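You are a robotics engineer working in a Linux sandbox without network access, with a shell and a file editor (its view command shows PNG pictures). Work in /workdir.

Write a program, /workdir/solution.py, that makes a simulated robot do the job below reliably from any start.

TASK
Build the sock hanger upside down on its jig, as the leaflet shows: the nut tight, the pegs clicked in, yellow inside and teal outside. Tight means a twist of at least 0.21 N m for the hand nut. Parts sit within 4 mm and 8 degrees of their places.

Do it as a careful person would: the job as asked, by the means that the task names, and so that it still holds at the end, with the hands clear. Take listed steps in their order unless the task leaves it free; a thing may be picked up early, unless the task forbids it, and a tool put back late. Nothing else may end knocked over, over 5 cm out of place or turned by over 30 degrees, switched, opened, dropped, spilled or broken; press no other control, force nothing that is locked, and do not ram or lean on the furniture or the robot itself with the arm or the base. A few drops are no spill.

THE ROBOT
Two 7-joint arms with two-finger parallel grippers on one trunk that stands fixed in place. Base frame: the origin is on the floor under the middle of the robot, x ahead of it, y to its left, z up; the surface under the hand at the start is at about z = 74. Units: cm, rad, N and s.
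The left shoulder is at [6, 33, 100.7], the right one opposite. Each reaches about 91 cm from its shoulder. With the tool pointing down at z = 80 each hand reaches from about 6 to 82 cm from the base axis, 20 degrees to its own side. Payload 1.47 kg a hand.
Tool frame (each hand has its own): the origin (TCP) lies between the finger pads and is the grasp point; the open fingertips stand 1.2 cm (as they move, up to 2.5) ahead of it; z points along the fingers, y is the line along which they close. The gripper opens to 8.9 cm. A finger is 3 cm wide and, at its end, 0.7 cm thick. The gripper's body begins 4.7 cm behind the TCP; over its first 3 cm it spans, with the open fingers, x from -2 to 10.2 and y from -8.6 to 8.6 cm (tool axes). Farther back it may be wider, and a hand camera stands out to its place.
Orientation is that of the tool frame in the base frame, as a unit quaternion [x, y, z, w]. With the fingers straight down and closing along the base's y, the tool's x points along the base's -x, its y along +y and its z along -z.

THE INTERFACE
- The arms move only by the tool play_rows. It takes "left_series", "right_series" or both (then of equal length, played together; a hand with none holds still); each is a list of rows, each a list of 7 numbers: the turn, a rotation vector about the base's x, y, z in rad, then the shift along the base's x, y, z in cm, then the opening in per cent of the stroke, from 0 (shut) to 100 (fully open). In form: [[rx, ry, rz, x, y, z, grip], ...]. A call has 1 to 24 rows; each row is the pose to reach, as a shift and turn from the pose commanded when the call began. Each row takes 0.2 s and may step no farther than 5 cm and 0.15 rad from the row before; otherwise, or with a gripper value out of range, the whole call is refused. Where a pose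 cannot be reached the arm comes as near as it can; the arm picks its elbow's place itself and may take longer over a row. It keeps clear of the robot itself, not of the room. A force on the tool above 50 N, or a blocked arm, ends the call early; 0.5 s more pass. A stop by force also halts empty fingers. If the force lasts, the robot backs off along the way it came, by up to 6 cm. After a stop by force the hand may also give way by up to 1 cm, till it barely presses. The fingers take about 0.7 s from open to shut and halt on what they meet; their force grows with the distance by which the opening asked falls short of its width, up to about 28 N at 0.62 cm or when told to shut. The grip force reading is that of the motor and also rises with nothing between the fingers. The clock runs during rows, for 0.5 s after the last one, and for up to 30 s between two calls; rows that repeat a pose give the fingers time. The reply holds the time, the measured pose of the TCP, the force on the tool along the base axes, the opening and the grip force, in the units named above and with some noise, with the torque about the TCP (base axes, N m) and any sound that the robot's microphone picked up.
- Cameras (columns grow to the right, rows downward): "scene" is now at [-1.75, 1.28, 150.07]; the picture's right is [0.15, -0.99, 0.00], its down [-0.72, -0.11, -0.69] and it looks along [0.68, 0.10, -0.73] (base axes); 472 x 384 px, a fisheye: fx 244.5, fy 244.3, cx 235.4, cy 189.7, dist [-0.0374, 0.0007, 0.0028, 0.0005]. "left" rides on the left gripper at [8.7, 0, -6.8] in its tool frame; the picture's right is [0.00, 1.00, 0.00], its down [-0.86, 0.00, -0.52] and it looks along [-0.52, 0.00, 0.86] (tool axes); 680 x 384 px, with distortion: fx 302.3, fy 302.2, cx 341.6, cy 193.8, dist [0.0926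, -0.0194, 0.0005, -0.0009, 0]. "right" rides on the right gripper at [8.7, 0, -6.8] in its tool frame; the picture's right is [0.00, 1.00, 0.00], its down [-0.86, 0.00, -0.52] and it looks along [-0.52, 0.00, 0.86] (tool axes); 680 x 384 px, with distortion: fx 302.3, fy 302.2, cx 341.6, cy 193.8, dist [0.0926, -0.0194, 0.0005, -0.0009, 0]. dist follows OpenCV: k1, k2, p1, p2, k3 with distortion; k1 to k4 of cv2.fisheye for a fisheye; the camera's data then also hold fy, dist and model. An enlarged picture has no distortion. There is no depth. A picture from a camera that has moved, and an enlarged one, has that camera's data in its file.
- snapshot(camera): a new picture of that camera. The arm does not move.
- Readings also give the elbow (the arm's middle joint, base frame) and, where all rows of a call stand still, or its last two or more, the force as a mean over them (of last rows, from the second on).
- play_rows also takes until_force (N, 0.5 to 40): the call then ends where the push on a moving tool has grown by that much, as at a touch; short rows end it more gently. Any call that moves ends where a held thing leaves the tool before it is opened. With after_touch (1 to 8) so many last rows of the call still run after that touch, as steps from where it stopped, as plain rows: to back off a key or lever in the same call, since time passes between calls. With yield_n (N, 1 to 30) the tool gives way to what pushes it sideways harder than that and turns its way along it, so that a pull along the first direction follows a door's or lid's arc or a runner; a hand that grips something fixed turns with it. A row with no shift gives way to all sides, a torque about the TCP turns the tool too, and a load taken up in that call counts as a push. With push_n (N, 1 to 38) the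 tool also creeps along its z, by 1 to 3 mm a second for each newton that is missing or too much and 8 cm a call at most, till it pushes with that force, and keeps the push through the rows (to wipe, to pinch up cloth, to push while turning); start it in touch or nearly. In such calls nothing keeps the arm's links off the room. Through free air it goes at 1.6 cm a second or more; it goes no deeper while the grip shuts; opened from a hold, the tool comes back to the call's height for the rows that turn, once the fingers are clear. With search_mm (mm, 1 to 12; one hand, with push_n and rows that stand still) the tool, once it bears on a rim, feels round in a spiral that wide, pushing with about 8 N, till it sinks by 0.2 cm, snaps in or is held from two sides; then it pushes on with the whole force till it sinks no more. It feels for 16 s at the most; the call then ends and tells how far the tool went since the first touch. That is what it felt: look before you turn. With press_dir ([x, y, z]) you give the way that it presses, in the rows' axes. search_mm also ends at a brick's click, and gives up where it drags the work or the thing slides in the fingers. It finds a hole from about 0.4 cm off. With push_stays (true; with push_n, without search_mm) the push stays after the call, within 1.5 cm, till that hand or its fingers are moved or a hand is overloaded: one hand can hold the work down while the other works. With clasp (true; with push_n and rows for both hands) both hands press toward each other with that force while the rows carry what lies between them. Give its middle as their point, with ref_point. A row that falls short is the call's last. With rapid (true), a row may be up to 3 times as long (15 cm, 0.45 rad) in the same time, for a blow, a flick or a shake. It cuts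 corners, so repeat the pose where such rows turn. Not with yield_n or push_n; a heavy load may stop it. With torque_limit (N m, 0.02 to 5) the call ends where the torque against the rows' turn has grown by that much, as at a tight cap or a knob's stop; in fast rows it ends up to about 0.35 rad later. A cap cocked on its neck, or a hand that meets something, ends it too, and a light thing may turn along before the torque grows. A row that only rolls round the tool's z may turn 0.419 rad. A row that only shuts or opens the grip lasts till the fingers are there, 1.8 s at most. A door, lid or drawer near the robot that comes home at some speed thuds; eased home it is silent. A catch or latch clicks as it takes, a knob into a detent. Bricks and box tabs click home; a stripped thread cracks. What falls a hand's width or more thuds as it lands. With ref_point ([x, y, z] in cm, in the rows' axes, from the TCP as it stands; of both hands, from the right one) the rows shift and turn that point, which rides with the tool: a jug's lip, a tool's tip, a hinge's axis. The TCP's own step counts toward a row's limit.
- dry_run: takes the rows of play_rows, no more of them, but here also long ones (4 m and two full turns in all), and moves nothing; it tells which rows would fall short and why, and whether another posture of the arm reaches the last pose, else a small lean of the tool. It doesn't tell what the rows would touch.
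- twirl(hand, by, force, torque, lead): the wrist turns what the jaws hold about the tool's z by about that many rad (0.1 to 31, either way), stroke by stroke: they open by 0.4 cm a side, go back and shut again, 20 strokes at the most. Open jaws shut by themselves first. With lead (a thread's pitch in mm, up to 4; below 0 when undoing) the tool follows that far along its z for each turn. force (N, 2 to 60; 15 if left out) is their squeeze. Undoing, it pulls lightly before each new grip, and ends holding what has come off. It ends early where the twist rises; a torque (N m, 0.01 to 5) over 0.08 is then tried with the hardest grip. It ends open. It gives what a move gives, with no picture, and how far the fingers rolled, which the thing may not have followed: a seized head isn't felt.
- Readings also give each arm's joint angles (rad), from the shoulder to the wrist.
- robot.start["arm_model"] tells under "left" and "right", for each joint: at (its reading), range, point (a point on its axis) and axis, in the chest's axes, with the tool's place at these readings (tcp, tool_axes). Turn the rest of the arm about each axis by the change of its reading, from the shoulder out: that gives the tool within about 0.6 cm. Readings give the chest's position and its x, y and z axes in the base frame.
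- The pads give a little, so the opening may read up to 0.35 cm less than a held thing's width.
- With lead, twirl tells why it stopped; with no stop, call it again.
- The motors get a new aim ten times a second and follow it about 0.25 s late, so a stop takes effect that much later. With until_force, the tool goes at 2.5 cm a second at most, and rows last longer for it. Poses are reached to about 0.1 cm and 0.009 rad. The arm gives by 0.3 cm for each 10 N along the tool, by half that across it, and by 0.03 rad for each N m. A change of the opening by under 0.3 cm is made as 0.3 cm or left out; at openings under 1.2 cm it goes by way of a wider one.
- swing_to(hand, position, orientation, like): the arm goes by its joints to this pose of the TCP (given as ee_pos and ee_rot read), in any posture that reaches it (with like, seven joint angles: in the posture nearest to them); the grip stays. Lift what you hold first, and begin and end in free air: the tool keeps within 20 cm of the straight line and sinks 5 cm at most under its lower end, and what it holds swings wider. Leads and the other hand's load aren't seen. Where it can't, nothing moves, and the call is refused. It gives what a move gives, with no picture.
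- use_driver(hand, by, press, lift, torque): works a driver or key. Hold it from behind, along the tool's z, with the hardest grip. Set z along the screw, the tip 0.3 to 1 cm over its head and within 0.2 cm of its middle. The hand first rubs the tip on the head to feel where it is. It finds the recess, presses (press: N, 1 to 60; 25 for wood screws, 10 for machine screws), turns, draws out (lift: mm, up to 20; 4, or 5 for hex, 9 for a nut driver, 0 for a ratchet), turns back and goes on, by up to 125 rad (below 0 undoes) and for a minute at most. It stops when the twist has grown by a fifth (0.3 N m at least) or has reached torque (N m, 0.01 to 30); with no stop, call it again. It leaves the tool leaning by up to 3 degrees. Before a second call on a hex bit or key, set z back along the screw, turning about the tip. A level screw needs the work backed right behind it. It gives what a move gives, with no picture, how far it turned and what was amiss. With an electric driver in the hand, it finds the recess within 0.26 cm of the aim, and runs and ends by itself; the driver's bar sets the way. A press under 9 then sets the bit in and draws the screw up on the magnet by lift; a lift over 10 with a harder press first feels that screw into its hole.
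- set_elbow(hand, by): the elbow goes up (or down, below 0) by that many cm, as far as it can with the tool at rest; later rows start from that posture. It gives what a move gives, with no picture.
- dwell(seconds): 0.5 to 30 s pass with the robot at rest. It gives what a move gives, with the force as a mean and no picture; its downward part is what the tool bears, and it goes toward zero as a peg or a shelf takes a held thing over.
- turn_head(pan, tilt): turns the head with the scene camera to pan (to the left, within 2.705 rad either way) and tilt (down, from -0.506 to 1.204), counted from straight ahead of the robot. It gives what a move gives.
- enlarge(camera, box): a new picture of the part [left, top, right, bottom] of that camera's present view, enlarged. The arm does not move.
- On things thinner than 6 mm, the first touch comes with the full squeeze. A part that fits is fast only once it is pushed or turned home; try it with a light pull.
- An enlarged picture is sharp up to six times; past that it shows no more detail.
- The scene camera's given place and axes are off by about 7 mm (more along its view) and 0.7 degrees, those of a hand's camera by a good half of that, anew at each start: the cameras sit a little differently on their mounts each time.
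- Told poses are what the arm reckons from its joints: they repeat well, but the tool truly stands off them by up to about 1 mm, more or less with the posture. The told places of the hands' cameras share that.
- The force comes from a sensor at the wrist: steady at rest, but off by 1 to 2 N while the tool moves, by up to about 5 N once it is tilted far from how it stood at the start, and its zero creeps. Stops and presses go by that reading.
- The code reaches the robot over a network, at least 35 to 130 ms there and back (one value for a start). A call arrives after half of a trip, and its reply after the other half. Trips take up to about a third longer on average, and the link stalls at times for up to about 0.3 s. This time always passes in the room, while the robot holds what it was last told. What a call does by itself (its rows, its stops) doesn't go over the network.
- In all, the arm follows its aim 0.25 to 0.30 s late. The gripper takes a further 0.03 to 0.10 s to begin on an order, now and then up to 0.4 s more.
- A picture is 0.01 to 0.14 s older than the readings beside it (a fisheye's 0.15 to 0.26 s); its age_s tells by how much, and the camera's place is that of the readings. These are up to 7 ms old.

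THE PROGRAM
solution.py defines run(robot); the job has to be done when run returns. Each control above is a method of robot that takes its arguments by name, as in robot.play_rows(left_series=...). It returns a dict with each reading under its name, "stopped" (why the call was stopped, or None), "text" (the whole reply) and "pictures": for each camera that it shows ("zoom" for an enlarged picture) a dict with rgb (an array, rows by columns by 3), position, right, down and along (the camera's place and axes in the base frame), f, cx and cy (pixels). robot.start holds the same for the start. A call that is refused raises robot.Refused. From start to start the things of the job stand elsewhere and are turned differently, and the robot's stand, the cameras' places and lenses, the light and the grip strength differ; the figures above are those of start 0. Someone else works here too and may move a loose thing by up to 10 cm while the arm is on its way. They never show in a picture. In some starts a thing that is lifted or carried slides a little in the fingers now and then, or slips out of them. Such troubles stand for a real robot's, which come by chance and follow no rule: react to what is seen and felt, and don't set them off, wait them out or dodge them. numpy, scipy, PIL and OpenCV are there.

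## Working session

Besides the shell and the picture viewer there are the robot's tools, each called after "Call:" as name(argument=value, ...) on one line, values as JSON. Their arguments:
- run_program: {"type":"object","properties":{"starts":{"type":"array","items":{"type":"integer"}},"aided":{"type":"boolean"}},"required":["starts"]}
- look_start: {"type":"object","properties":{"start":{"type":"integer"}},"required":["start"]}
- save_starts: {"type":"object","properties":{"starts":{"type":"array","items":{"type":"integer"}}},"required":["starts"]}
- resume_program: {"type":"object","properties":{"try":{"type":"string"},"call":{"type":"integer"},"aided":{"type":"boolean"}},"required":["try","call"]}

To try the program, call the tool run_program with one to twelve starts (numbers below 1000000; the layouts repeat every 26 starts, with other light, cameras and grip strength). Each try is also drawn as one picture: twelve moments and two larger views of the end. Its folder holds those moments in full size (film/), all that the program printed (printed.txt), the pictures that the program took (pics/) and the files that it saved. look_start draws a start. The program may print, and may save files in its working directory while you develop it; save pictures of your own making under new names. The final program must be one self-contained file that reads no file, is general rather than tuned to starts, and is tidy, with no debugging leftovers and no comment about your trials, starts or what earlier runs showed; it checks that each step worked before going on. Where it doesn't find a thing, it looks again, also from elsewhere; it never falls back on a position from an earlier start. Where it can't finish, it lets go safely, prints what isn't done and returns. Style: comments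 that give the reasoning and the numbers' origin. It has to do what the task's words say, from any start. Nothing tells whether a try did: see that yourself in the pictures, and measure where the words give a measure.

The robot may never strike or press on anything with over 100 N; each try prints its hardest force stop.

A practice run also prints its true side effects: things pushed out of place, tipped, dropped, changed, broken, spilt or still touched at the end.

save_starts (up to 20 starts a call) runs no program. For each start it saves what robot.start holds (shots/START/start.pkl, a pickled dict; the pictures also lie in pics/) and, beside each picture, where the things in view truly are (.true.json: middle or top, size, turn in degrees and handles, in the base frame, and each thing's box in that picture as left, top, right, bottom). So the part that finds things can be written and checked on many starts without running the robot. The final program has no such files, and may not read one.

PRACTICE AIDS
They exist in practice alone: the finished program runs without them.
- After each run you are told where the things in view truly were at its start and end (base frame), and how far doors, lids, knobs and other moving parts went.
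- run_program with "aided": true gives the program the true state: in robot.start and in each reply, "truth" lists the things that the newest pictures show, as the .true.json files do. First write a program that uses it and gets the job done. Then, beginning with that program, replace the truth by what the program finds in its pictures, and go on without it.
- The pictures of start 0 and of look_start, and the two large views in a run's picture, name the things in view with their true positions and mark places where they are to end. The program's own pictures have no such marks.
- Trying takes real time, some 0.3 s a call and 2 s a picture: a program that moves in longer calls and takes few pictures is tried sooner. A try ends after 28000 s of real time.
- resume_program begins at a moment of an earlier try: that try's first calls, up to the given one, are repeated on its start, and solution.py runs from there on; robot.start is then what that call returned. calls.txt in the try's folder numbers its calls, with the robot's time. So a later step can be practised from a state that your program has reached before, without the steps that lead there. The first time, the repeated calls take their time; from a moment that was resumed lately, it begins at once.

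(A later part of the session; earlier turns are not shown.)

```bash
cd /workdir; cat src/f_spot.py src/g_bench.py
```

```text
# ---------------------------------------------------------------- finding the loose parts in a picture
def ground(view, level, cell):
    """Points on a level, as far as the picture is sharp enough there."""
    height = view.eye[2] - level
    ahead = view.pose[:3, 2] * height / max(-view.pose[2, 2], 0.7)
    return sheet([*(view.eye + ahead)[:2], level], min(1.5 * height, 42), cell)


def peaks(score, least, apart):
    """The places of a score's highest values, at least so many cells apart."""
    found = []
    tops = np.argwhere((score >= least) & (score == cv2.dilate(score, np.ones((5, 5)))))
    for cell in sorted(map(tuple, tops), key=lambda cell: -score[cell]):
        if all(np.hypot(cell[0] - other[0], cell[1] - other[1]) > apart for other in found):
            found.append(cell)
    return found


def looks_like(view, kind, pose):
    """Whether the picture has the part's colour, or a bar's ends, rings and hole, where this pose puts them."""
    if kind is BAR:
        return bar_score(view, pose[None])[0] > 0.55
    points = carry(pose, kind.face)
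    shown = view.shows(points)
    return shown.mean() > 0.25 and view.read(view.tint(kind.tint), points[shown]).mean() > 0.6


def settle(view, kind, pose, span):
    """Fits a part that rests on something level; gives it, or None if it is not there."""
    middle = carry(pose, [kind.middle])[0]
    spin = 0 if kind in (DISC, NUT) else 0.2
    pose, shares = fit([view], kind.edges, pose, [span, span, 0, 0, 0, spin], (span, span / 2.5, 0.12), shift(*middle))
    return Part(kind, pose, np.linalg.norm(middle - view.eye)) if shares[0] > 0.4 and looks_like(view, kind, pose) else None


def spot_round(view, kind, level):
    """The disc or the nut: a spot of its colour and size, with none of that colour round it."""
    cell, radius = 0.3, kind.high[0]
    points = ground(view, level + (0.4 if kind is DISC else 0.9), cell)
    tint, shown = view.plan(view.tint(kind.tint), points)
    shown = shown.astype(np.float32)
    share = ring_mean(shown, 0, radius / cell)
    score = ring_mean(tint * shown, 0, radius / cell) / np.maximum(share, 0.55) - 2 * ring_mean(tint * shown, radius / cell + 1, radius / cell + 5)
    parts = [settle(view, kind, kind.resting(points[cell], np.eye(4), level), 0.8) for cell in peaks(score, 0.5, 2 * radius / cell)[:2]]
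    return [part for part in parts if part]


def whiteness(view):
    """Bright and not green: the bars stand out in it from the green table, and from the wood, which has little blue."""
    if 'white' not in view.channels:
        view.channels['white'] = view.logs[0] + view.logs[2] - view.logs[1]
    return view.channels['white']


def ridges(view, level):
    """White strips as long as a bar and darker on both sides all along: their middles and headings, best first."""
    cell = 0.3
    points = ground(view, level + BAR_HEIGHT / 2, cell)
    white, shown = view.plan(whiteness(view), points)
    size, length = white.shape[::-1], round(10.5 / cell)
    best, headings = np.zeros(white.shape, np.float32), np.zeros(white.shape)
    for angle in np.arange(36) * np.pi / 36:
        # In the turned plan, a strip with this heading runs down the columns; closing along them fills its holes.
        spin = cv2.getRotationMatrix2D(((size[0] - 1) / 2,) * 2, -np.degrees(angle), 1.0)
        seen = cv2.blur(cv2.warpAffine(shown.astype(np.float32), spin, size), (1, 3)) > 0.99
        strip = cv2.blur(cv2.warpAffine(white, spin, size), (3, 3))
        filled = np.where(seen, cv2.morphologyEx(strip, cv2.MORPH_CLOSE, np.ones((9, 1))), np.nan)
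        strip = np.where(seen, strip, np.nan)
        sides = [np.fmin(np.roll(strip, 5 * side, 1), np.roll(strip, 8 * side, 1)) for side in (-1, 1)]
        ridge = filled - np.fmax(*sides)
        known = np.isfinite(ridge)
        share = cv2.blur(known.astype(np.float32), (1, length))
        score = cv2.erode(np.where(known, ridge, 9).astype(np.float32), np.ones((length, 1))) * share * (share > 0.55)
        score = cv2.warpAffine(score, spin, size, flags=cv2.INTER_NEAREST | cv2.WARP_INVERSE_MAP)
        headings[score > best] = angle
        best = np.maximum(best, score)
    red, _, blue = view.logs
    neutral = abs(cv2.medianBlur(view.plan(red - blue, points)[0], 3)) < 0.4
    return [(points[cell], headings[cell]) for cell in peaks(best * cv2.dilate(neutral.astype(np.float32), np.ones((3, 3))), 0.1, 6)]


def bar_score(view, poses):
    """For each pose, how plainly a bar is there: up to 0.5 for each ring and the hole, half that for each end.

    What is missing counts against it, and what is hidden does not count.
    """
    red, green, blue = view.logs

    def values(channel, points):
        points = carry(poses, points)
        return np.where(view.shows(points), view.read(channel, points), np.nan)

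    def spot(channel, x, radius):
        beside = np.array([x - 1.1, x - 0.9] if x else [0.9, 1.1])[:, None] * X
        return np.tanh((values(channel, radius * spokes(8) + x * X).mean(-1) - values(channel, beside).mean(-1)) / 0.25)

    # Seen aslant, the bar's own end hides one of the two places beyond it, so the darker one counts.
    white = whiteness(view)
    face = np.fmax.reduce(values(white, np.array([1.5, 3, 4.5, 7.5, 9, 10.5])[:, None] * X), -1)
    ends = [face - values(white, [(x + out * 0.7, 0, z) for z in (0, -BAR_HEIGHT)]).min(-1) for x, out in ((BAR_FROM, -1), (BAR_TO, 1))]
    hole = spot(-green, 0, 0.2) - 1.5 * np.maximum(spot(green - red, 0, 0.4) - 0.3, 0)        # dark, and without the teal ring
    marks = np.array([spot(red - blue, SOCKET['yellow'], 0.4), spot(green - red, SOCKET['teal'], 0.4), hole])
    return np.nansum(np.minimum(marks - 0.5, 2 * marks - 1), 0) + np.nansum(np.tanh(np.array(ends) / 0.25) - 0.5, 0) / 2


def spot_bars(view, level):
    parts = []
    for point, angle in ridges(view, level)[:16]:
        if clearance(point[None], [solid for part in parts for solid in part.solids()])[0] < 0.5:
            continue
        trials = grid(np.arange(-5, 5.1, 0.2), [-0.5, -0.25, 0, 0.25, 0.5], [-0.05, 0, 0.05], [0, np.pi])
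        poses = shift(*point) @ turn(z=angle) @ shifts(trials[:, :3] * [1, 1, 0]) @ turns(trials[:, 2:].sum(1)[:, None] * UP) @ shift(*-BAR.middle)
        score = bar_score(view, poses)
        part = settle(view, BAR, poses[score.argmax()], 0.45) if score.max() > 0.85 else None
        parts += [part] if part else []
    return parts


def rack_slots():
    """Each hole of the rack in its frame, with the colour of its peg."""
    return [(shift(i * RACK_PITCH[0], j * RACK_PITCH[1]), 'yellow' if j < 0 else 'teal') for j in (-1.5, -0.5, 0.5, 1.5) for i in (-1, 0, 1)]


def spot_rack(view, slots):
    """The rack's pose at the height of the pegs' tips, from those pegs that are still in it and from its wooden board."""
    cell = 0.3
    points = ground(view, PEG_IN_RACK, cell)
    stands = {}
    for name in PEGS:
        tint = view.tint(name)
        layers = [view.plan(tint, points + z * UP) for z in (2.0, 3.2, 4.4, 5.6, 6.8)]
        stands[name] = cv2.blur(np.mean([layer * shown for layer, shown in layers], 0) ** 2, (3, 3))
    table, shown = view.plan(view.tint('table'), points + (TABLE + RACK_SIZE[2] - PEG_IN_RACK) * UP)
    table = cv2.blur(np.where(shown, table, 0.5).astype(np.float32), (3, 3))
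    board = grid([-1, -0.5, 0, 0.5, 1], [-1, 1], [0]), grid([-1, 1], [-0.6, 0, 0.6], [0])
    terms = [(stands[name], slot[:3, 3], 1.0) for slot, name in slots]
    terms += [(table, point * (np.array(RACK_SIZE) / 2 + offset), 0.1 * np.sign(offset)) for point in np.vstack(board) for offset in (-0.7, 1.5)]
    reach = round(13 / cell)
    likely = sum(stands.values()) > 0.4
    if not likely.any():
        return None
    low, high = np.maximum(np.argwhere(likely).min(0) - reach, 0), np.argwhere(likely).max(0) + reach
    high = np.minimum(high, len(points))
    padded = {id(image): np.pad(image, reach) for image, _, _ in terms}
    best = (-np.inf, None)
    for angle in np.arange(120) * np.pi / 60:
        score = 0
        for image, point, weight in terms:
            row, column = np.round(carry(turn(z=angle), [point])[0, :2] / cell).astype(int) + reach
            score = score + weight * padded[id(image)][low[0] + row:high[0] + row, low[1] + column:high[1] + column]
        if score.max() > best[0]:
            best = score.max(), shift(*points[tuple(low + np.unravel_index(score.argmax(), score.shape))]) @ turn(z=angle)
    rack = best[1]
    return rack if np.mean([looks_like(view, PEGS[name], rack @ slot) for slot, name in slots]) > 0.8 else None


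# ---------------------------------------------------------------- what stands where
BAR_SEATS = [turn(z=k * np.pi / 3) @ shift(PIN_CIRCLE, 0, BAR_HEIGHT) for k in range(6)]
NEEDED = {BAR: 6, DISC: 1, NUT: 1, PEGS['yellow']: 6, PEGS['teal']: 6}          # in the leaflet's order


class Bench:
    """Everything on the table, as it was last seen."""

    def __init__(self, centre, leaflet):
        self.jig, self.hub, self.leaflet = shift(*centre), shift(*centre), leaflet
        self.rack, self.slots = None, rack_slots()
        self.loose = []
        self.filled = {kind: set() for kind in NEEDED}
        self.swing = np.zeros(6)                     # each bar's turn about its pin; the ribs leave it 4 degrees either way

    def seat(self, kind, k):
        if kind in (DISC, NUT):
            return self.hub @ shift(z=BAR_HEIGHT + DISC_HEIGHT + NUT_HEIGHT * (kind is NUT))
        bar = self.hub @ BAR_SEATS[k] @ turn(z=self.swing[k])
        return bar if kind is BAR else bar @ shift(SOCKET[kind.tint], 0, -PEG_PLUG)

    def fitted(self, *kinds):
        return [Part(kind, self.seat(kind, k)) for kind in kinds or NEEDED for k in sorted(self.filled[kind])]

    def racked(self):
        return [Part(PEGS[tint], self.rack @ slot) for slot, tint in self.slots] if self.rack is not None else []

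    def supply(self, kind):
        return [part for part in self.loose + self.racked() if part.kind is kind]

    def lacking(self, kind):
        return NEEDED[kind] - len(self.filled[kind])

    def take(self, part):
        self.loose = [other for other in self.loose if other is not part]
        if self.rack is not None:
            self.slots = [(slot, tint) for slot, tint in self.slots if distance(self.rack @ slot, part.pose) > 1e-6]

    def lay(self, part):
        """Notes a part that has been put down; a peg that stands is in the rack."""
        if part.kind in PEGS.values() and part.upright:
            self.slots.append((inverse(self.rack) @ part.pose, part.kind.tint))
        else:
            self.loose.append(part)

    def legs(self):
        return [Box(self.jig, (-JIG_LEG[0], y - JIG_LEG[2], TABLE - JIG_TOP), (JIG_LEG[0], y + JIG_LEG[2], -JIG_THICK))
                for y in (-JIG_LEG[1], JIG_LEG[1])]

    def furniture(self):
        """The jig's plate and legs, the hub with its pins and its stud, the leaflet and the rack's board."""
        centre = self.jig[:3, 3]
        solids = [Drum(centre, JIG_RADIUS, JIG_TOP - JIG_THICK, JIG_TOP - 0.15), Drum(centre, RIB_END, JIG_TOP, JIG_TOP + PIN_HEIGHT),
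                  Drum(centre, NUT_BORE, JIG_TOP, JIG_TOP + STUD_HEIGHT), Easel(self.leaflet), *self.legs()]
        if self.rack is not None:
            solids.append(Box(self.rack @ shift(z=TABLE - PEG_IN_RACK), np.multiply(RACK_SIZE, [-0.5, -0.5, 0]), np.multiply(RACK_SIZE, [0.5, 0.5, 1])))
        return solids

    def solids(self, but=None):
        parts = [part for part in self.loose + self.racked() + self.fitted() if but is None or distance(part.pose, but.pose) > 1e-6]
        return self.furniture() + [solid for part in parts for solid in part.solids()]

    # ---- what hides what
    def hanger_pieces(self, *kinds):
        return [piece for part in self.fitted(*kinds) for piece in part.pieces()]

    def table_view(self, view):
        """The picture without what the jig, the hanger and the leaflet hide of the table."""
        half = LEAFLET_WIDTH / 2 + 0.7
        leaflet = np.vstack([grid([-0.7, LEAFLET_DEPTH], [-half, half], [0]), grid([LEAFLET_SETBACK - 0.7, LEAFLET_DEPTH], [-half, half], [LEAFLET_HEIGHT])])
        legs = [carry(leg.pose, grid(*zip(-leg.half, leg.half))) for leg in self.legs()]
        return view.behind([carry(self.jig, barrel(JIG_RADIUS, -JIG_THICK, 0, 48)), carry(self.leaflet, leaflet), *legs, *self.hanger_pieces()])

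    def plate_view(self, view):
        """The picture without what the hub and the hanger hide of the jig's plate."""
        return view.behind([carry(self.hub, barrel(HUB_RADIUS + 0.2, 0, PIN_HEIGHT)), carry(self.hub, barrel(0.7, 0, STUD_HEIGHT)), *self.hanger_pieces()])

    # ---- keeping track
    def scan(self, view):
        """Checks the known loose parts that this picture should show, forgets those that have gone, and adds new ones."""
        table = self.table_view(view)
        self.scan_rack(table)
        levels = {TABLE: table.behind([piece for part in self.racked() for piece in part.pieces()]), JIG_TOP: self.plate_view(view)}
        for part in list(self.loose):
            seen = levels[JIG_TOP if part.middle[2] > JIG_TOP else TABLE]
            if seen.shows(carry(part.pose, part.kind.face)).mean() > 0.5 and np.linalg.norm(part.middle - view.eye) < max(part.range, 40):
                self.loose.remove(part)
                again = settle(seen, part.kind, part.pose, 0.7)
                self.loose += [again] if again else []
        for kind in (BAR, DISC, NUT):
            for level, seen in levels.items() if self.lacking(kind) else ():
                seen = seen.behind([piece for part in self.supply(kind) for piece in part.pieces()])
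                for part in spot_bars(seen, level) if kind is BAR else spot_round(seen, kind, level):
                    self.add(part)

    def add(self, part):
        """Takes up a new sighting if a part can lie there; where there are too many, the oldest sighting is stale."""
        away = np.linalg.norm((part.middle - self.jig[:3, 3])[:2])
        if away > (JIG_RADIUS if part.middle[2] > JIG_TOP else 62) or clearance(part.middle[None], self.furniture())[0] < 0.2:
            return
        self.loose = [other for other in self.loose if np.linalg.norm(other.middle - part.middle) > 1.5] + [part]
        if len(self.supply(part.kind)) > self.lacking(part.kind):
            self.loose.remove(next(other for other in self.loose if other.kind is part.kind))

    def scan_rack(self, view):
        """Follows the rack by the pegs that are in it, and looks for it anew if they are not where they were."""
        if not self.slots:
            return
        if self.rack is not None:
            plain = [(slot, PEGS[tint]) for slot, tint in self.slots if view.shows(carry(self.rack @ slot, PEGS[tint].face)).mean() > 0.7
                     and np.linalg.norm((self.rack @ slot)[:3, 3] - view.eye) < 45]
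            if not plain or self.fit_rack(view, plain):
                return
        rack = spot_rack(view, self.slots)
        if rack is not None:
            self.rack = rack
            self.fit_rack(view, [(slot, PEGS[tint]) for slot, tint in self.slots])

    def fit_rack(self, view, pegs):
        def edges(view, pose):
            return [kind.outline(view, pose @ slot).moved(slot) for slot, kind in pegs]

        rack, _ = fit([view], edges, self.rack, [0.5, 0.5, 0, 0, 0, 0.04], (0.6, 0.25, 0.12))
        there = np.mean([looks_like(view, kind, rack @ slot) for slot, kind in pegs]) > 0.7
        self.rack = rack if there else self.rack
        return there

    def follow_hub(self, view):
        """Measures the hub anew, by its rim and by the bars on it: it spins at a touch, and has a millimetre of play.

        The disc hides the ribs, so the hub's heading is taken to be the one that most bars agree on.
        Gives how much too high the hub seemed to be.
        """
        bars = {k: inverse(self.hub) @ self.seat(BAR, k) for k in self.filled[BAR]}
        rim_view, bar_view = view.behind(self.hanger_pieces()), view.behind(self.hanger_pieces(DISC, NUT, *PEGS.values()))
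        if bars:
            angles = np.linspace(-0.5, 0.5, 101)
            poses = self.hub @ turns(angles[:, None] * UP)
            white = [view.read(whiteness(view), carry(poses, np.vstack([carry(bar, line((2.5, y, z), (11, y, z), 0.5)) for bar in bars.values()])))
                     for y, z in ((0, 0), (-1.6, -0.7), (1.6, -0.7))]
            ridge = np.clip(white[0] - np.maximum(white[1], white[2]), 0, 0.4) * (np.minimum(white[1], white[2]) > 0)
            self.hub = poses[gaussian_filter1d(ridge.mean(1) - 0.02 * abs(angles), 1.5).argmax()]

        def bar_edges(view, pose):
            found = [BAR.outline(view, pose), *RINGS.values()]
            return [edge.only(bar_view.shows(carry(pose, edge.points)) & (edge.points[:, 0] > 2.5)) for edge in found]

        def edges(view, pose):
            return [edge.moved(bar) for bar in bars.values() for edge in bar_edges(view, pose @ bar)] + rims(rim_view, pose)

        hub, _ = fit([view], edges, self.jig @ turn(z=heading(self.hub)), [0.2, 0.2, 0.12, 0, 0, 0.05 if bars else 0], (0.5, 0.2, 0.12))
        for k, bar in bars.items():
            if (bar_edges(view, hub @ bar)[0].points[:, 0] > 6).sum() >= 8:
                pose, shares = fit([view], bar_edges, hub @ bar, [0, 0, 0, 0, 0, 0.04], (0.7, 0.25, 0.12))
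                self.swing[k] += heading(inverse(hub @ bar) @ pose) * (shares[0] > 0.6)
        common = np.median(self.swing[list(bars)]) if bars else 0.0
        self.swing[list(bars)] -= common
        # A turn of the hub moves a bar's outer half a third more than the same turn about its pin.
        self.hub = shift(z=JIG_TOP - hub[2, 3]) @ hub @ turn(z=0.75 * common)
        return hub[2, 3] - JIG_TOP
```

```bash
cd /workdir; cat src/h_plan.py
```

```text
# ---------------------------------------------------------------- how to take a part and where to put it
APPROACH = 4.5                                       # from here the camera has the whole part between the open fingers
HOVER = {BAR: 3.2, DISC: 5.0, NUT: 3.6, **dict.fromkeys(PEGS.values(), 3.2)}
LEANS = np.array([0, -0.15, 0.15, -0.3, 0.3, -0.45, 0.45, -0.6, 0.6, -0.75, 0.75, -0.9, 0.9])

Grasp = namedtuple('Grasp', 'tool held width opening cost')       # held is the part's pose in the tool frame
Target = namedtuple('Target', 'seat pose cost')                   # seat is None for a place to rest and take it anew
Plan = namedtuple('Plan', 'hand part grasp way_out target')


def grasps(part, dearest):
    """The ways to take a part with the fingers closing level, up to a cost, as a Grasp of arrays.

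    A leaning tool holds with the lower corner of its fingertips. Beside the jig's rim or at the end of the arm's reach
    a part is held off the pads' middle (by side), or taken askew (by swing), so that the closing fingers turn it square.
    """
    kind, found = part.kind, []
    swings = [0] if kind in (DISC, NUT) else np.array([0, -0.15, 0.15, -0.3, 0.3, -0.45, 0.45, -0.6, 0.6, -0.9, 0.9])
    ways = grid(LEANS, (0, np.pi), swings, (1.7, 1.0), [0] if kind is BAR else np.arange(-3, 4) * 0.42)
    costs = abs(ways) @ [1.5, 0, 4, 0, 1.5] + 2 * (ways[:, 2] != 0) + 1.2 * (1.7 - ways[:, 3])
    floor = carry(part.pose, kind.corners)[:, 2].min()
    for point, axis, width, bite, cost in kind.pinches:
        point, across = carry(part.pose, [point])[0], part.pose[:3, :3] @ axis
        if abs(across[2]) > 0.35:
            continue
        down = unit(across * across[2] - UP)
        frame = np.eye(4)
        frame[:3, :3] = np.column_stack([np.cross(across, down), across, down])
        # Where the pinched point lies on the 3 cm wide pad: off its middle, and in from its tip.
        off = np.clip(3 * np.sin(ways[:, 0]), -1.0, 1.0) + ways[:, 4]
        depth = (min(bite, point[2] - floor - 0.28) - 1.5 * abs(np.sin(ways[:, 0])) + off * np.sin(ways[:, 0])) / np.cos(ways[:, 0])
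        fits = (abs(off) < 1.3) & (depth > 0.08) & (cost + costs < dearest)
        if not fits.any():
            continue
        lean, flip, swing, spare, _ = ways[fits].T
        square = frame @ turns(flip[:, None] * UP) @ turns(lean[:, None] * Y) @ shifts(
            np.column_stack([off[fits], 0 * lean, depth[fits] - tip_ahead(width)]))
        found.append(Grasp(shift(*point) @ turns(swing[:, None] * UP) @ square, inverse(shift(*point) @ square) @ part.pose,
                           np.full(len(lean), width), width / np.cos(swing) + 2.4 * abs(np.tan(swing)) + spare, cost + costs[fits]))
    return Grasp(*map(np.concatenate, zip(*found))) if found else None


def seats(bench, kind, shoulder):
    """The free seats. Round parts go on at any spin, and pegs best with their levers along the bar, as in the leaflet.

    Those far from the shoulder are filled first, while there is still a choice among the parts.
    """
    targets = []
    for k in range(NEEDED[kind]):
        for spin in ([0] if kind is BAR else np.arange(12) * np.pi / 6) if k not in bench.filled[kind] else ():
            pose = bench.seat(kind, k) @ turn(z=spin)
            far = max(0, np.linalg.norm((carry(pose, [kind.middle])[0] - shoulder)[:2]) - 64)
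            targets.append(Target(k, pose, 5.0 * (kind in PEGS.values() and abs(np.sin(spin)) > 0.1) - 0.2 * far))
    return targets


def rests(bench, kind):
    """The rack's empty holes for a peg; for the other parts, places on the jig's plate between the bars, which both hands reach."""
    if kind in PEGS.values():
        holes = [slot for slot, _ in rack_slots() if all(distance(slot, taken) > 1 for taken, _ in bench.slots)]
        return [Target(None, bench.rack @ hole @ turn(z=spin), 6.0) for hole in holes for spin in np.arange(12) * np.pi / 6]
    targets = []
    for angle in heading(bench.hub) + (np.arange(6) + 0.5) * np.pi / 3:
        point = carry(bench.jig @ turn(z=angle), [(12.3 if kind is BAR else 11.3, 0, 0)])[0]
        if all(np.linalg.norm(part.middle - point) > 5 for part in bench.loose):
            targets += [Target(None, kind.resting(point, turn(z=angle + spin), JIG_TOP), 6.0)
                        for spin in ((0, np.pi) if kind is BAR else np.arange(6) * np.pi / 3)]
    return targets


def clearings(bench, kind, pose):
    """Free places on the table on both sides of the jig, for a part that is turned as in this pose."""
    solids, turned = bench.solids(), shift(*-pose[:3, 3]) @ pose
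    poses = [kind.resting(bench.jig[:2, 3] + offset, turn(z=spin) @ turned, TABLE)
             for offset in grid([-8, -2, 4, 10], [-38, -32, -26, 26, 32, 38]) for spin in np.arange(4) * np.pi / 2]
    return [Target(None, pose, 9.0) for pose in poses if clearance(carry(pose, kind.skin) + 2 * UP, solids).min() > 2.1]


def hold_cost(kind, held):
    """How ill each hold suits the part's seat."""
    tool = inverse(held)
    if kind is BAR:
        # Held far from its hole, a bar turns in the fingers when it meets the pin. The camera sees most from the hole's side.
        tips = carry(tool, [(0, 0, tip_ahead(BAR_WIDTH))])[..., 0, 0]
        return np.where(tips > 9, np.inf, 0.8 * (tool[..., 0, 0] > 0))
    if kind is NUT:
        # The wrist turns it about the tool's axis.
        return np.where((tool[..., 2, 2] > -np.cos(0.07)) | (np.linalg.norm(held[..., :2, 3], axis=-1) > 0.4), np.inf, 0)
    return np.zeros(held.shape[:-2])


def put_costs(hand, kind, tools, helds, targets):
    """What it costs to bring each hold from its tool pose to each target; infinite where the arm does not reach."""
    ends = np.array([target.pose for target in targets]) @ inverse(helds)[:, None]
    slack = np.minimum(hand.slack(ends), hand.slack(shift(z=HOVER[kind] + 3) @ ends))
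    costs = np.array([target.cost for target in targets]) + 0.3 * np.maximum(0, 4 - slack) + hand.effort(tools[:, None], ends)
    costs += np.where([target.seat is not None for target in targets], hold_cost(kind, helds)[:, None], 0)
    return np.where((slack > 0.5) & (ends[..., 2, 2] < -0.5), costs, np.inf)


def can_put(held, width, target, solids, least=0.0):
    """Whether the hand has room to come down on the target and to open there."""
    return room_for(shifts(np.array([0, 1.5, 3, 5, 8])[:, None] * UP) @ target.pose @ inverse(held), width + 1.2, solids).min() > least


def way_out(hand, part, grasp, solids):
    """The poses by which hand and part get to where they can rise freely, as from under the jig's rim; None if there are none."""
    if room_for(grasp.tool @ shifts(np.linspace(-APPROACH, 0, 4)[:, None] * UP), grasp.opening, solids).min() < 0:
        return None
    load = carry(grasp.tool @ grasp.held, part.kind.skin)
    racked = part.kind in PEGS.values() and part.upright
    first = UP * (PEG_PLUG + 0.25 if racked else 0.3)
    gap = clearance(load + first, solids).min()
    if gap < 0.1 and np.linalg.norm(turn_between(grasp.tool @ grasp.held, part.pose)) > 0.01:
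        return None
    backs = [-far * grasp.tool[:3, 2] for far in (3, 6, 9)]
    for aside in [UP] + backs + [far * ray + rise * UP for far in (1.5, 3, 5, 8, 11) for rise in (1.5, 3.5) for ray in spokes(12)]:
        offsets = first + np.vstack([line(0 * UP, aside, 1.0), line(aside, aside + 8 * UP, 1.2)])
        path = shifts(offsets) @ grasp.tool
        if (clearance(load + offsets[:, None], solids).min() > min(gap - 0.02, 0.35) and hand.slack(path).min() > 0
                and room_for(path, grasp.width, solids).min() > 0):
            return [shift(*first) @ grasp.tool, shift(*first + aside) @ grasp.tool]
    return None


def nearest_shoulder(hands, parts):
    return min((hand.shoulder for hand in hands), key=lambda shoulder: sum(np.linalg.norm(part.middle - shoulder) for part in parts))


def plan_transfer(bench, hands, parts, targets, dearest, shunned=()):
    """The cheapest way to take one of the parts to one of the targets, or None.

    Reach is weighed for all ways at once; room takes longer and is checked in the order of cost.
    Tool poses near the shunned ones have failed before.
    """
    ways = []
    for part in parts if targets else ():
        grasp = grasps(part, dearest)
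        for hand in hands if grasp else ():
            slack = np.min([hand.slack(tool) for tool in (grasp.tool, grasp.tool @ shift(z=-APPROACH), shift(z=8) @ grasp.tool)], 0)
            cost = grasp.cost + 0.3 * np.maximum(0, 4 - slack) + hand.effort(hand.pose, grasp.tool) + 0.6 * hand.parked
            for pose in shunned:
                cost = cost + 2 * np.exp(-((grasp.tool - pose)[:, :3] ** 2 * [4, 4, 4, 0.1]).sum((1, 2)))
            reached = np.flatnonzero(slack > 0.5)
            costs = cost[reached, None] + put_costs(hand, part.kind, grasp.tool[reached], grasp.held[reached], targets)
            ways += [(row.min(), hand, part, Grasp(*(field[k] for field in grasp)), row) for k, row in zip(reached, costs)]
    best, solids = (np.inf, None), {part: bench.solids(but=part) for part in parts}
    for least, hand, part, grasp, row in sorted(ways, key=lambda way: way[0]):
        if least >= best[0]:
            break
        out = way_out(hand, part, grasp, solids[part])
        for index in np.argsort(row) if out else ():
            if row[index] < best[0] and can_put(grasp.held, grasp.width, targets[index], solids[part]):
                best = row[index], Plan(hand, part, grasp, out, targets[index])
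    return best[1]


def useful_rests(bench, hands, kind):
    """The resting places from which the part can go on to a seat with a plain grasp."""
    goals = seats(bench, kind, bench.jig[:3, 3])
    return [rest for rest in rests(bench, kind) if plan_transfer(bench, hands, [Part(kind, rest.pose)], goals, 1.5)]


def plan_next(bench, hands, kind, shunned):
    """Plain grasps come before awkward ones, and for each of those the direct way before the one by a resting place."""
    parts = bench.supply(kind)
    goals = seats(bench, kind, nearest_shoulder(hands, parts))
    stops = functools.lru_cache(maxsize=None)(lambda: useful_rests(bench, hands, kind))
    for dearest in (2.0, 4.0, 6.0, np.inf):
        plan = plan_transfer(bench, hands, parts, goals, dearest, shunned) or plan_transfer(bench, hands, parts, stops(), dearest, shunned)
        if plan:
            return plan
    return None


def plan_put(bench, hand, kind, held, targets):
    """The best target for what the hand holds as it does now, or None; the fingers' gap may be used up for that."""
    costs = put_costs(hand, kind, hand.pose[None], held[None], targets)[0] if targets else []
    solids = bench.solids()
    return next((targets[k] for k in np.argsort(costs) if np.isfinite(costs[k]) and can_put(held, hand.span, targets[k], solids, -0.22)), None)


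def vantage(bench, hands, points, far):
    """A hand and a tool pose from which its camera sees most of the points past the jig and the leaflet, from this far."""
    tilt, bearing, roll = grid([0.1, 0.35, 0.6, 0.85], np.arange(12) * np.pi / 6, np.arange(12) * np.pi / 6).T
    # The fingers hide the lower third of the picture, so the camera aims 0.15 rad under the points.
    cameras = (shift(*points.mean(0)) @ turns(bearing[:, None] * UP) @ turns(tilt[:, None] * Y) @ turns(roll[:, None] * UP)
               @ shift(z=far) @ turn(x=np.pi - 0.15))
    sights = np.linspace(points + UP, cameras[:, None, :3, 3], 25)[1:]
    hidden = (clearance(sights, bench.furniture()).min(0) < 0.2).mean(1)
    ways = []
    for hand in hands:
        tools = cameras @ inverse(hand.mount)
        costs = 5 * hidden + tilt + (1 + tools[:, 2, 2]) * 3 + 2 * hand.effort(hand.pose, tools) + 0.3 * hand.parked
        ways += [(cost, hand, tool) for cost, tool, slack in zip(costs, tools, hand.slack(tools)) if slack > 2 and tool[2, 2] < -0.65]
    solids = bench.solids()
    for _, hand, tool in sorted(ways, key=lambda way: way[0]):
        if room_for(tool[None], STROKE, solids)[0] > 2.5:
            return hand, tool
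    return None, None
```

```bash
cd /workdir; sed -n 1,250p src/i_job.py
```

```text
# ---------------------------------------------------------------- the job
TIGHT = 0.29                                         # N m; 0.21 is asked for, and the reading scatters by about 0.02
THREAD_PITCH, NUT_RUN = 0.2, 37.7                    # the nut runs down 1.2 cm of thread, six turns
CLICK_LIMIT = 46                                     # N; push fits take up to 45, and at 50 the arm stops and backs off
# Where to look for parts, from the jig's middle: on both sides, behind it, before it, and farther out.
LOOKOUTS = [(3, 28), (3, -28), (20, 0), (-17, 0), (21, 27), (21, -27), (-10, 44), (-10, -44), (12, 48), (12, -48), (36, 34), (36, -34)]


class Job:
    def __init__(self, robot):
        self.robot = robot
        self.hands = [Hand(robot, 'right'), Hand(robot, 'left')]
        self.bench = None
        self.shunned = []                            # tool poses at which a grasp has failed
        self.traces = []                             # where a part that is missing was last seen or held

    def other(self, hand):
        return next(other for other in self.hands if other is not hand)

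    # ---- getting about
    def park(self, hand, solids=()):
        """Takes a hand out to its own side, above everything, clear of the other hand and of the head's view."""
        if not hand.parked:
            spin = np.clip(hand.coordinates(hand.pose)[5], 1.2, 5.0)
            hand.travel(hand.pose_at([33, hand.sign * 1.0, 105, 0, 0, spin]), [*(self.bench.solids() if self.bench else []), *solids])
            hand.parked = True
            if abs(hand.joints[2]) > 0.7:
                hand.unwind()

    def go(self, hand, pose):
        self.park(self.other(hand))
        if hand.wound_up and not hand.kind:
            self.park(hand)
        hand.parked = False
        hand.travel(pose, self.bench.solids())

    def look_at(self, points, far=34):
        """A picture of these points, with what it shows taken in; None if no hand gets there."""
        hand, pose = vantage(self.bench, self.hands, points, far)
        if hand is None:
            return None
        hand.opening = 3.0
        try:
            self.go(hand, pose)
        except Trouble as trouble:
            print('No picture from there:', trouble)
            return None
        view = hand.look()
        self.bench.scan(view)
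        return view

    def look_round(self, point):
        return self.look_at(np.r_[point[:2], TABLE] + np.vstack([radius * spokes(8) for radius in (3, 7, 11)]))

    def search(self, found, first=()):
        """Looks at one stretch of the table after another till found() holds."""
        lookouts = [self.bench.jig[:2, 3] + offset for offset in LOOKOUTS]
        for point in [*first, *lookouts, self.bench.jig[:2, 3]]:
            if found():
                break
            self.look_round(point)
        return bool(found())

    # ---- the first look
    def survey(self):
        for hand in self.hands:
            self.park(hand)
        self.bench = bench = Bench(*self.spot_jig())
        views = []
        for hand in self.hands:
            views += [self.measure_jig(hand), self.look_round(bench.jig[:2, 3] + [3, 28 * hand.sign])]
        leaflet, shares = fit([view.behind([carry(bench.jig, barrel(JIG_RADIUS + 0.5, -JIG_THICK, 0, 48))]) for view in views if view],
                              leaflet_edges, bench.leaflet, [1.0, 1.0, 0, 0, 0, 0.04], (2.0, 0.8, 0.3))
        print('leaflet', (inverse(bench.leaflet) @ leaflet)[:2, 3].round(2), leaflet[:2, 3].round(1), round(np.degrees(heading(leaflet)), 1), shares.round(2))  # DEBUG
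        if shares.max() > 0.5:
            bench.leaflet = leaflet
        if not self.search(lambda: bench.rack is not None):
            raise Trouble('the rack of pegs is nowhere to be seen')

    def spot_jig(self):
        """The hub and the leaflet as the head's camera sees them, with the head turned elsewhere if need be."""
        for aim in (None, (0.0, 0.8), (0.45, 0.8), (-0.45, 0.8), (0.0, 1.05), (0.0, 0.6)):
            if aim:
                self.robot.turn_head(pan=aim[0], tilt=aim[1])
            view = View(self.robot.snapshot(camera='scene')['pictures']['scene'])
            centre = spot_hub(view)
            leaflet = None if centre is None else spot_leaflet(view, centre)
            if leaflet is not None:
                return centre, leaflet
        raise Trouble('the jig and the leaflet are nowhere to be seen')

    def measure_jig(self, hand):
        """Looks down on the hub, with the bright plate behind the fingers: for this hand's camera, the jig's place and the pins."""
        bench = self.bench
        reach, bearing, z = hand.coordinates(bench.jig)[:3]
        hand.opening = STROKE
        for spin in sorted((1.0, 2.0, 3.1, 4.2, 5.2), key=lambda spin: abs(spin - hand.coordinates(hand.pose)[5])):
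            poses = [hand.pose_at([reach, bearing, z, lean * np.sin(bearing), -lean * np.cos(bearing), spin]) @ shift(z=-back)
                     for lean in (0, 0.15, 0.3, 0.45, 0.6) for back in (11, 15)]
            free = [pose for pose in poses if hand.slack(pose) > 1 and room_for(pose[None], STROKE, bench.solids())[0] > 3]
            if not free:
                continue
            self.go(hand, free[0])
            view = hand.calibrate()
            if view is None:
                continue
            jig, shares = fit([view], rims, bench.jig, [2, 2, 0.15, 0, 0, 0], (2.0, 0.8, 0.3, 0.12))
            print('jig', hand.side, jig[:3, 3].round(2), shares.round(2))  # DEBUG
            if shares.min() > 0.4:
                hand.correct_height(view, jig[2, 3] - JIG_TOP)
                centre = np.r_[jig[:2, 3], JIG_TOP]
                bench.leaflet = shift(*centre - bench.jig[:3, 3]) @ bench.leaflet        # the head's camera errs alike for both
                bench.jig = shift(*centre)
                bench.hub = bench.jig @ turn(z=hub_heading(view, centre))
                print('heading', round(np.degrees(heading(bench.hub)), 1), (inverse(CAMERA_MOUNT) @ hand.mount)[:3, 3].round(2))  # DEBUG
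                return view
        raise Trouble(f'the {hand.side} hand gets no clear view of the hub')

    # ---- taking a part
    def pick(self, kind):
        """Takes a part of this kind; gives the hand, how it holds the part, and where that is to go."""
        bench, looked = self.bench, None
        for _ in range(10):
            if not self.search(lambda: bench.supply(kind), self.traces[::-1]):
                raise DeadEnd(f'no {kind.name} is to be seen')
            plan = plan_next(bench, self.hands, kind, self.shunned)
            if plan is None:
                raise Trouble(f'no {kind.name} can be reached')
            hand, part, grasp = plan[:3]
            ready = grasp.tool @ shift(z=-APPROACH)
            if hand is looked and near(hand.pose, ready, 1.6, 0.2) and not hand.parked:
                break
            # The part may have been moved since it was seen, so the last look is from just above it.
            hand.opening = grasp.opening
            self.go(hand, ready)
            bench.scan(hand.look())
            looked = hand
            if all(np.linalg.norm(other.middle - part.middle) > 2 for other in bench.supply(kind)):
                self.traces.append(part.middle)
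        else:
            raise Trouble(f'the {kind.name} does not stay where it was seen')
        print('pick', kind.name, hand.side, part.middle.round(2), round(np.degrees(heading(part.pose)), 1), 'lean %.2f open %.1f cost %.1f' % (np.arccos(-grasp.tool[2, 2].clip(-1, 1)), grasp.opening, grasp.cost), 'seat', plan.target.seat, 't', hand.reply['t'])  # DEBUG
        self.shunned.append(grasp.tool)
        if abs(hand.opening - grasp.opening) > 0.05 or not near(hand.pose, ready, 0.25, 0.03):
            hand.opening = grasp.opening
            hand.move(ready, step=1.0)
        fault = self.seize(hand, plan)
        if fault:
            if hand.holds(grasp.width):
                hand.feel(grasp.tool, 5)
            hand.take_up(None)
            hand.grip(grasp.opening)
            hand.move(ready, rest=1)
            bench.scan(hand.look())
            self.traces.append(part.middle)
            raise Trouble(f'the {kind.name} was not taken: {fault}')
        self.shunned.pop()
        bench.take(part)
        return hand, plan.target

    @staticmethod
    def seize(hand, plan):
        """Goes down on the part, closes the fingers and draws it out; gives what went wrong, if anything."""
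        grasp = plan.grasp
        if hand.feel(grasp.tool, 6):
            if distance(hand.pose, grasp.tool) > 0.35:
                return 'the fingers met something on their way'
            hand.move(shift(z=0.2) @ hand.pose)      # a fingertip has grazed the table
        hand.grip(0)
        if not hand.holds(grasp.width):
            return f'the fingers closed to {hand.width:.1f} cm'
        hand.take_up(plan.part.kind, grasp.held, grasp.width)
        for pose in plan.way_out:
            if hand.move(pose, step=0.6, until_force=8):
                return 'it is caught' if hand.holds(grasp.width) else 'it slipped out of the fingers'
        return None

    # ---- putting it on
    def put(self, hand, target):
        """Brings what the hand holds over its place, aims by the camera, and sets it there."""
        bench, kind = self.bench, hand.kind
        for _ in range(5):
            if target is None:
                raise Trouble(f'there is no place for the {kind.name} as it lies in the fingers')
            if not near(hand.pose, shift(z=HOVER[kind]) @ target.pose @ inverse(hand.held), 2.5, 0.25):
                self.go(hand, shift(z=HOVER[kind] + 3) @ target.pose @ inverse(hand.held))
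            hand.move(shift(z=HOVER[kind]) @ target.pose @ inverse(hand.held), step=1.5, rest=1)
            if not hand.holds(hand.span):
                raise Trouble(f'the {kind.name} slipped out of the fingers')
            view = hand.look()
            self.measure_hold(hand, view)
            view = view.behind(kind.at(view.tool @ hand.held))
            if target.seat is not None:
                spin = inverse(bench.seat(kind, target.seat)) @ target.pose
                hand.correct_height(view, bench.follow_hub(view))
                target = target._replace(pose=bench.seat(kind, target.seat) @ spin)
            if plan_put(bench, hand, kind, hand.held, [target]) is None:
                target = plan_put(bench, hand, kind, hand.held, seats(bench, kind, hand.shoulder) + useful_rests(bench, self.hands, kind))
                continue
            place = self.aim_at_socket(view, kind, target) if kind in PEGS.values() and target.seat is not None else target.pose
            goal = place @ inverse(hand.held)
            print(' aim', (shift(z=HOVER[kind]) @ goal - hand.pose)[:3, 3].round(2), turn_between(hand.pose, goal).round(3), 'hub', bench.hub[:2, 3].round(2), round(np.degrees(heading(bench.hub)), 1), 'sag %.2f' % hand.sag)  # DEBUG
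            if not near(hand.pose, shift(z=HOVER[kind]) @ goal, 1.0, 0.1):
                continue
            if self.set_down(hand, goal, target):
                return target
            hand.move(shift(z=HOVER[kind]) @ goal, step=0.6)
        raise Trouble(f'the {kind.name} does not go on')

    def measure_hold(self, hand, view):
        """How the part lies in the fingers: the pads fix it sideways, but it may slide and turn between them.

        Only a bar is long enough to show a millimetre of depth or a degree of tilt, so for the other parts
        those are taken to be as they were picked, unless they have plainly changed.
        """
        kind, pads, spans = hand.kind, view.tool @ shift(z=tip_ahead(hand.width) - 0.6), (0.6, 0.25, 0.1)
        expected = view.tool @ hand.held
        pose, shares = fit([view], kind.edges, expected, [0.4, 0.03, 0.25, 0.015, 0.08, 0.015], spans, pads)
        change = inverse(pads) @ pose @ inverse(expected) @ pads
        print(' hold', change[:3, 3].round(2), turn_between(np.eye(4), change).round(3), shares.round(2), looks_like(view, kind, pose), hand.width)  # DEBUG
        if kind is not BAR and abs(change[2, 3]) < 0.2 and abs(change[0, 2]) < 0.05:
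            pose, shares = fit([view], kind.edges, expected, [0.3, 0.03, 0.04, 0.01, 0.01, 0.01], spans, pads)
            change = inverse(pads) @ pose @ inverse(expected) @ pads  # DEBUG
            print(' hold2', change[:3, 3].round(2), turn_between(np.eye(4), change).round(3), shares.round(2))  # DEBUG
        if shares[0] > 0.4:
            hand.take_up(kind, inverse(view.tool) @ pose, hand.span)

    def aim_at_socket(self, view, kind, target):
        """The peg's place by the socket's own ring and its bar's edges; a bar has a degree of play between the ribs."""
        bar, ring = self.bench.seat(BAR, target.seat), RINGS[kind.tint]
        view = view.behind(self.bench.hanger_pieces(DISC, NUT, *PEGS.values()))

        def edges(view, pose):
            outline = BAR.outline(view, pose)
            return [ring, outline.only(abs(outline.points[:, 0] - SOCKET[kind.tint]) < 3)]

        pose, shares = fit([view], edges, bar, [0.2, 0.3, 0, 0, 0, 0.01], (0.4, 0.2, 0.1), bar @ shift(SOCKET[kind.tint]))
        print(' socket', (inverse(target.pose) @ pose @ inverse(bar) @ target.pose)[:3, 3].round(2), shares.round(2))  # DEBUG
        return pose @ inverse(bar) @ target.pose if shares.max() > 0.4 else target.pose

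    def set_down(self, hand, goal, target):
        """Lowers the held part till the tool is at the goal; tells whether it got there."""
        kind, seated = hand.kind, target.seat is not None
        # How far over its place the part can first touch: a bar the pin's top, the disc and the nut the stud's, a peg the hole's rim.
        free = {BAR: PIN_HEIGHT * seated, DISC: (STUD_HEIGHT - BAR_HEIGHT) * seated,
                NUT: (STUD_HEIGHT - BAR_HEIGHT - DISC_HEIGHT) * seated}.get(kind, PEG_PLUG)
        hand.move(shift(z=free + 0.5) @ goal, step=1.0)
        zero, hand.clicked = hand.force, False
```

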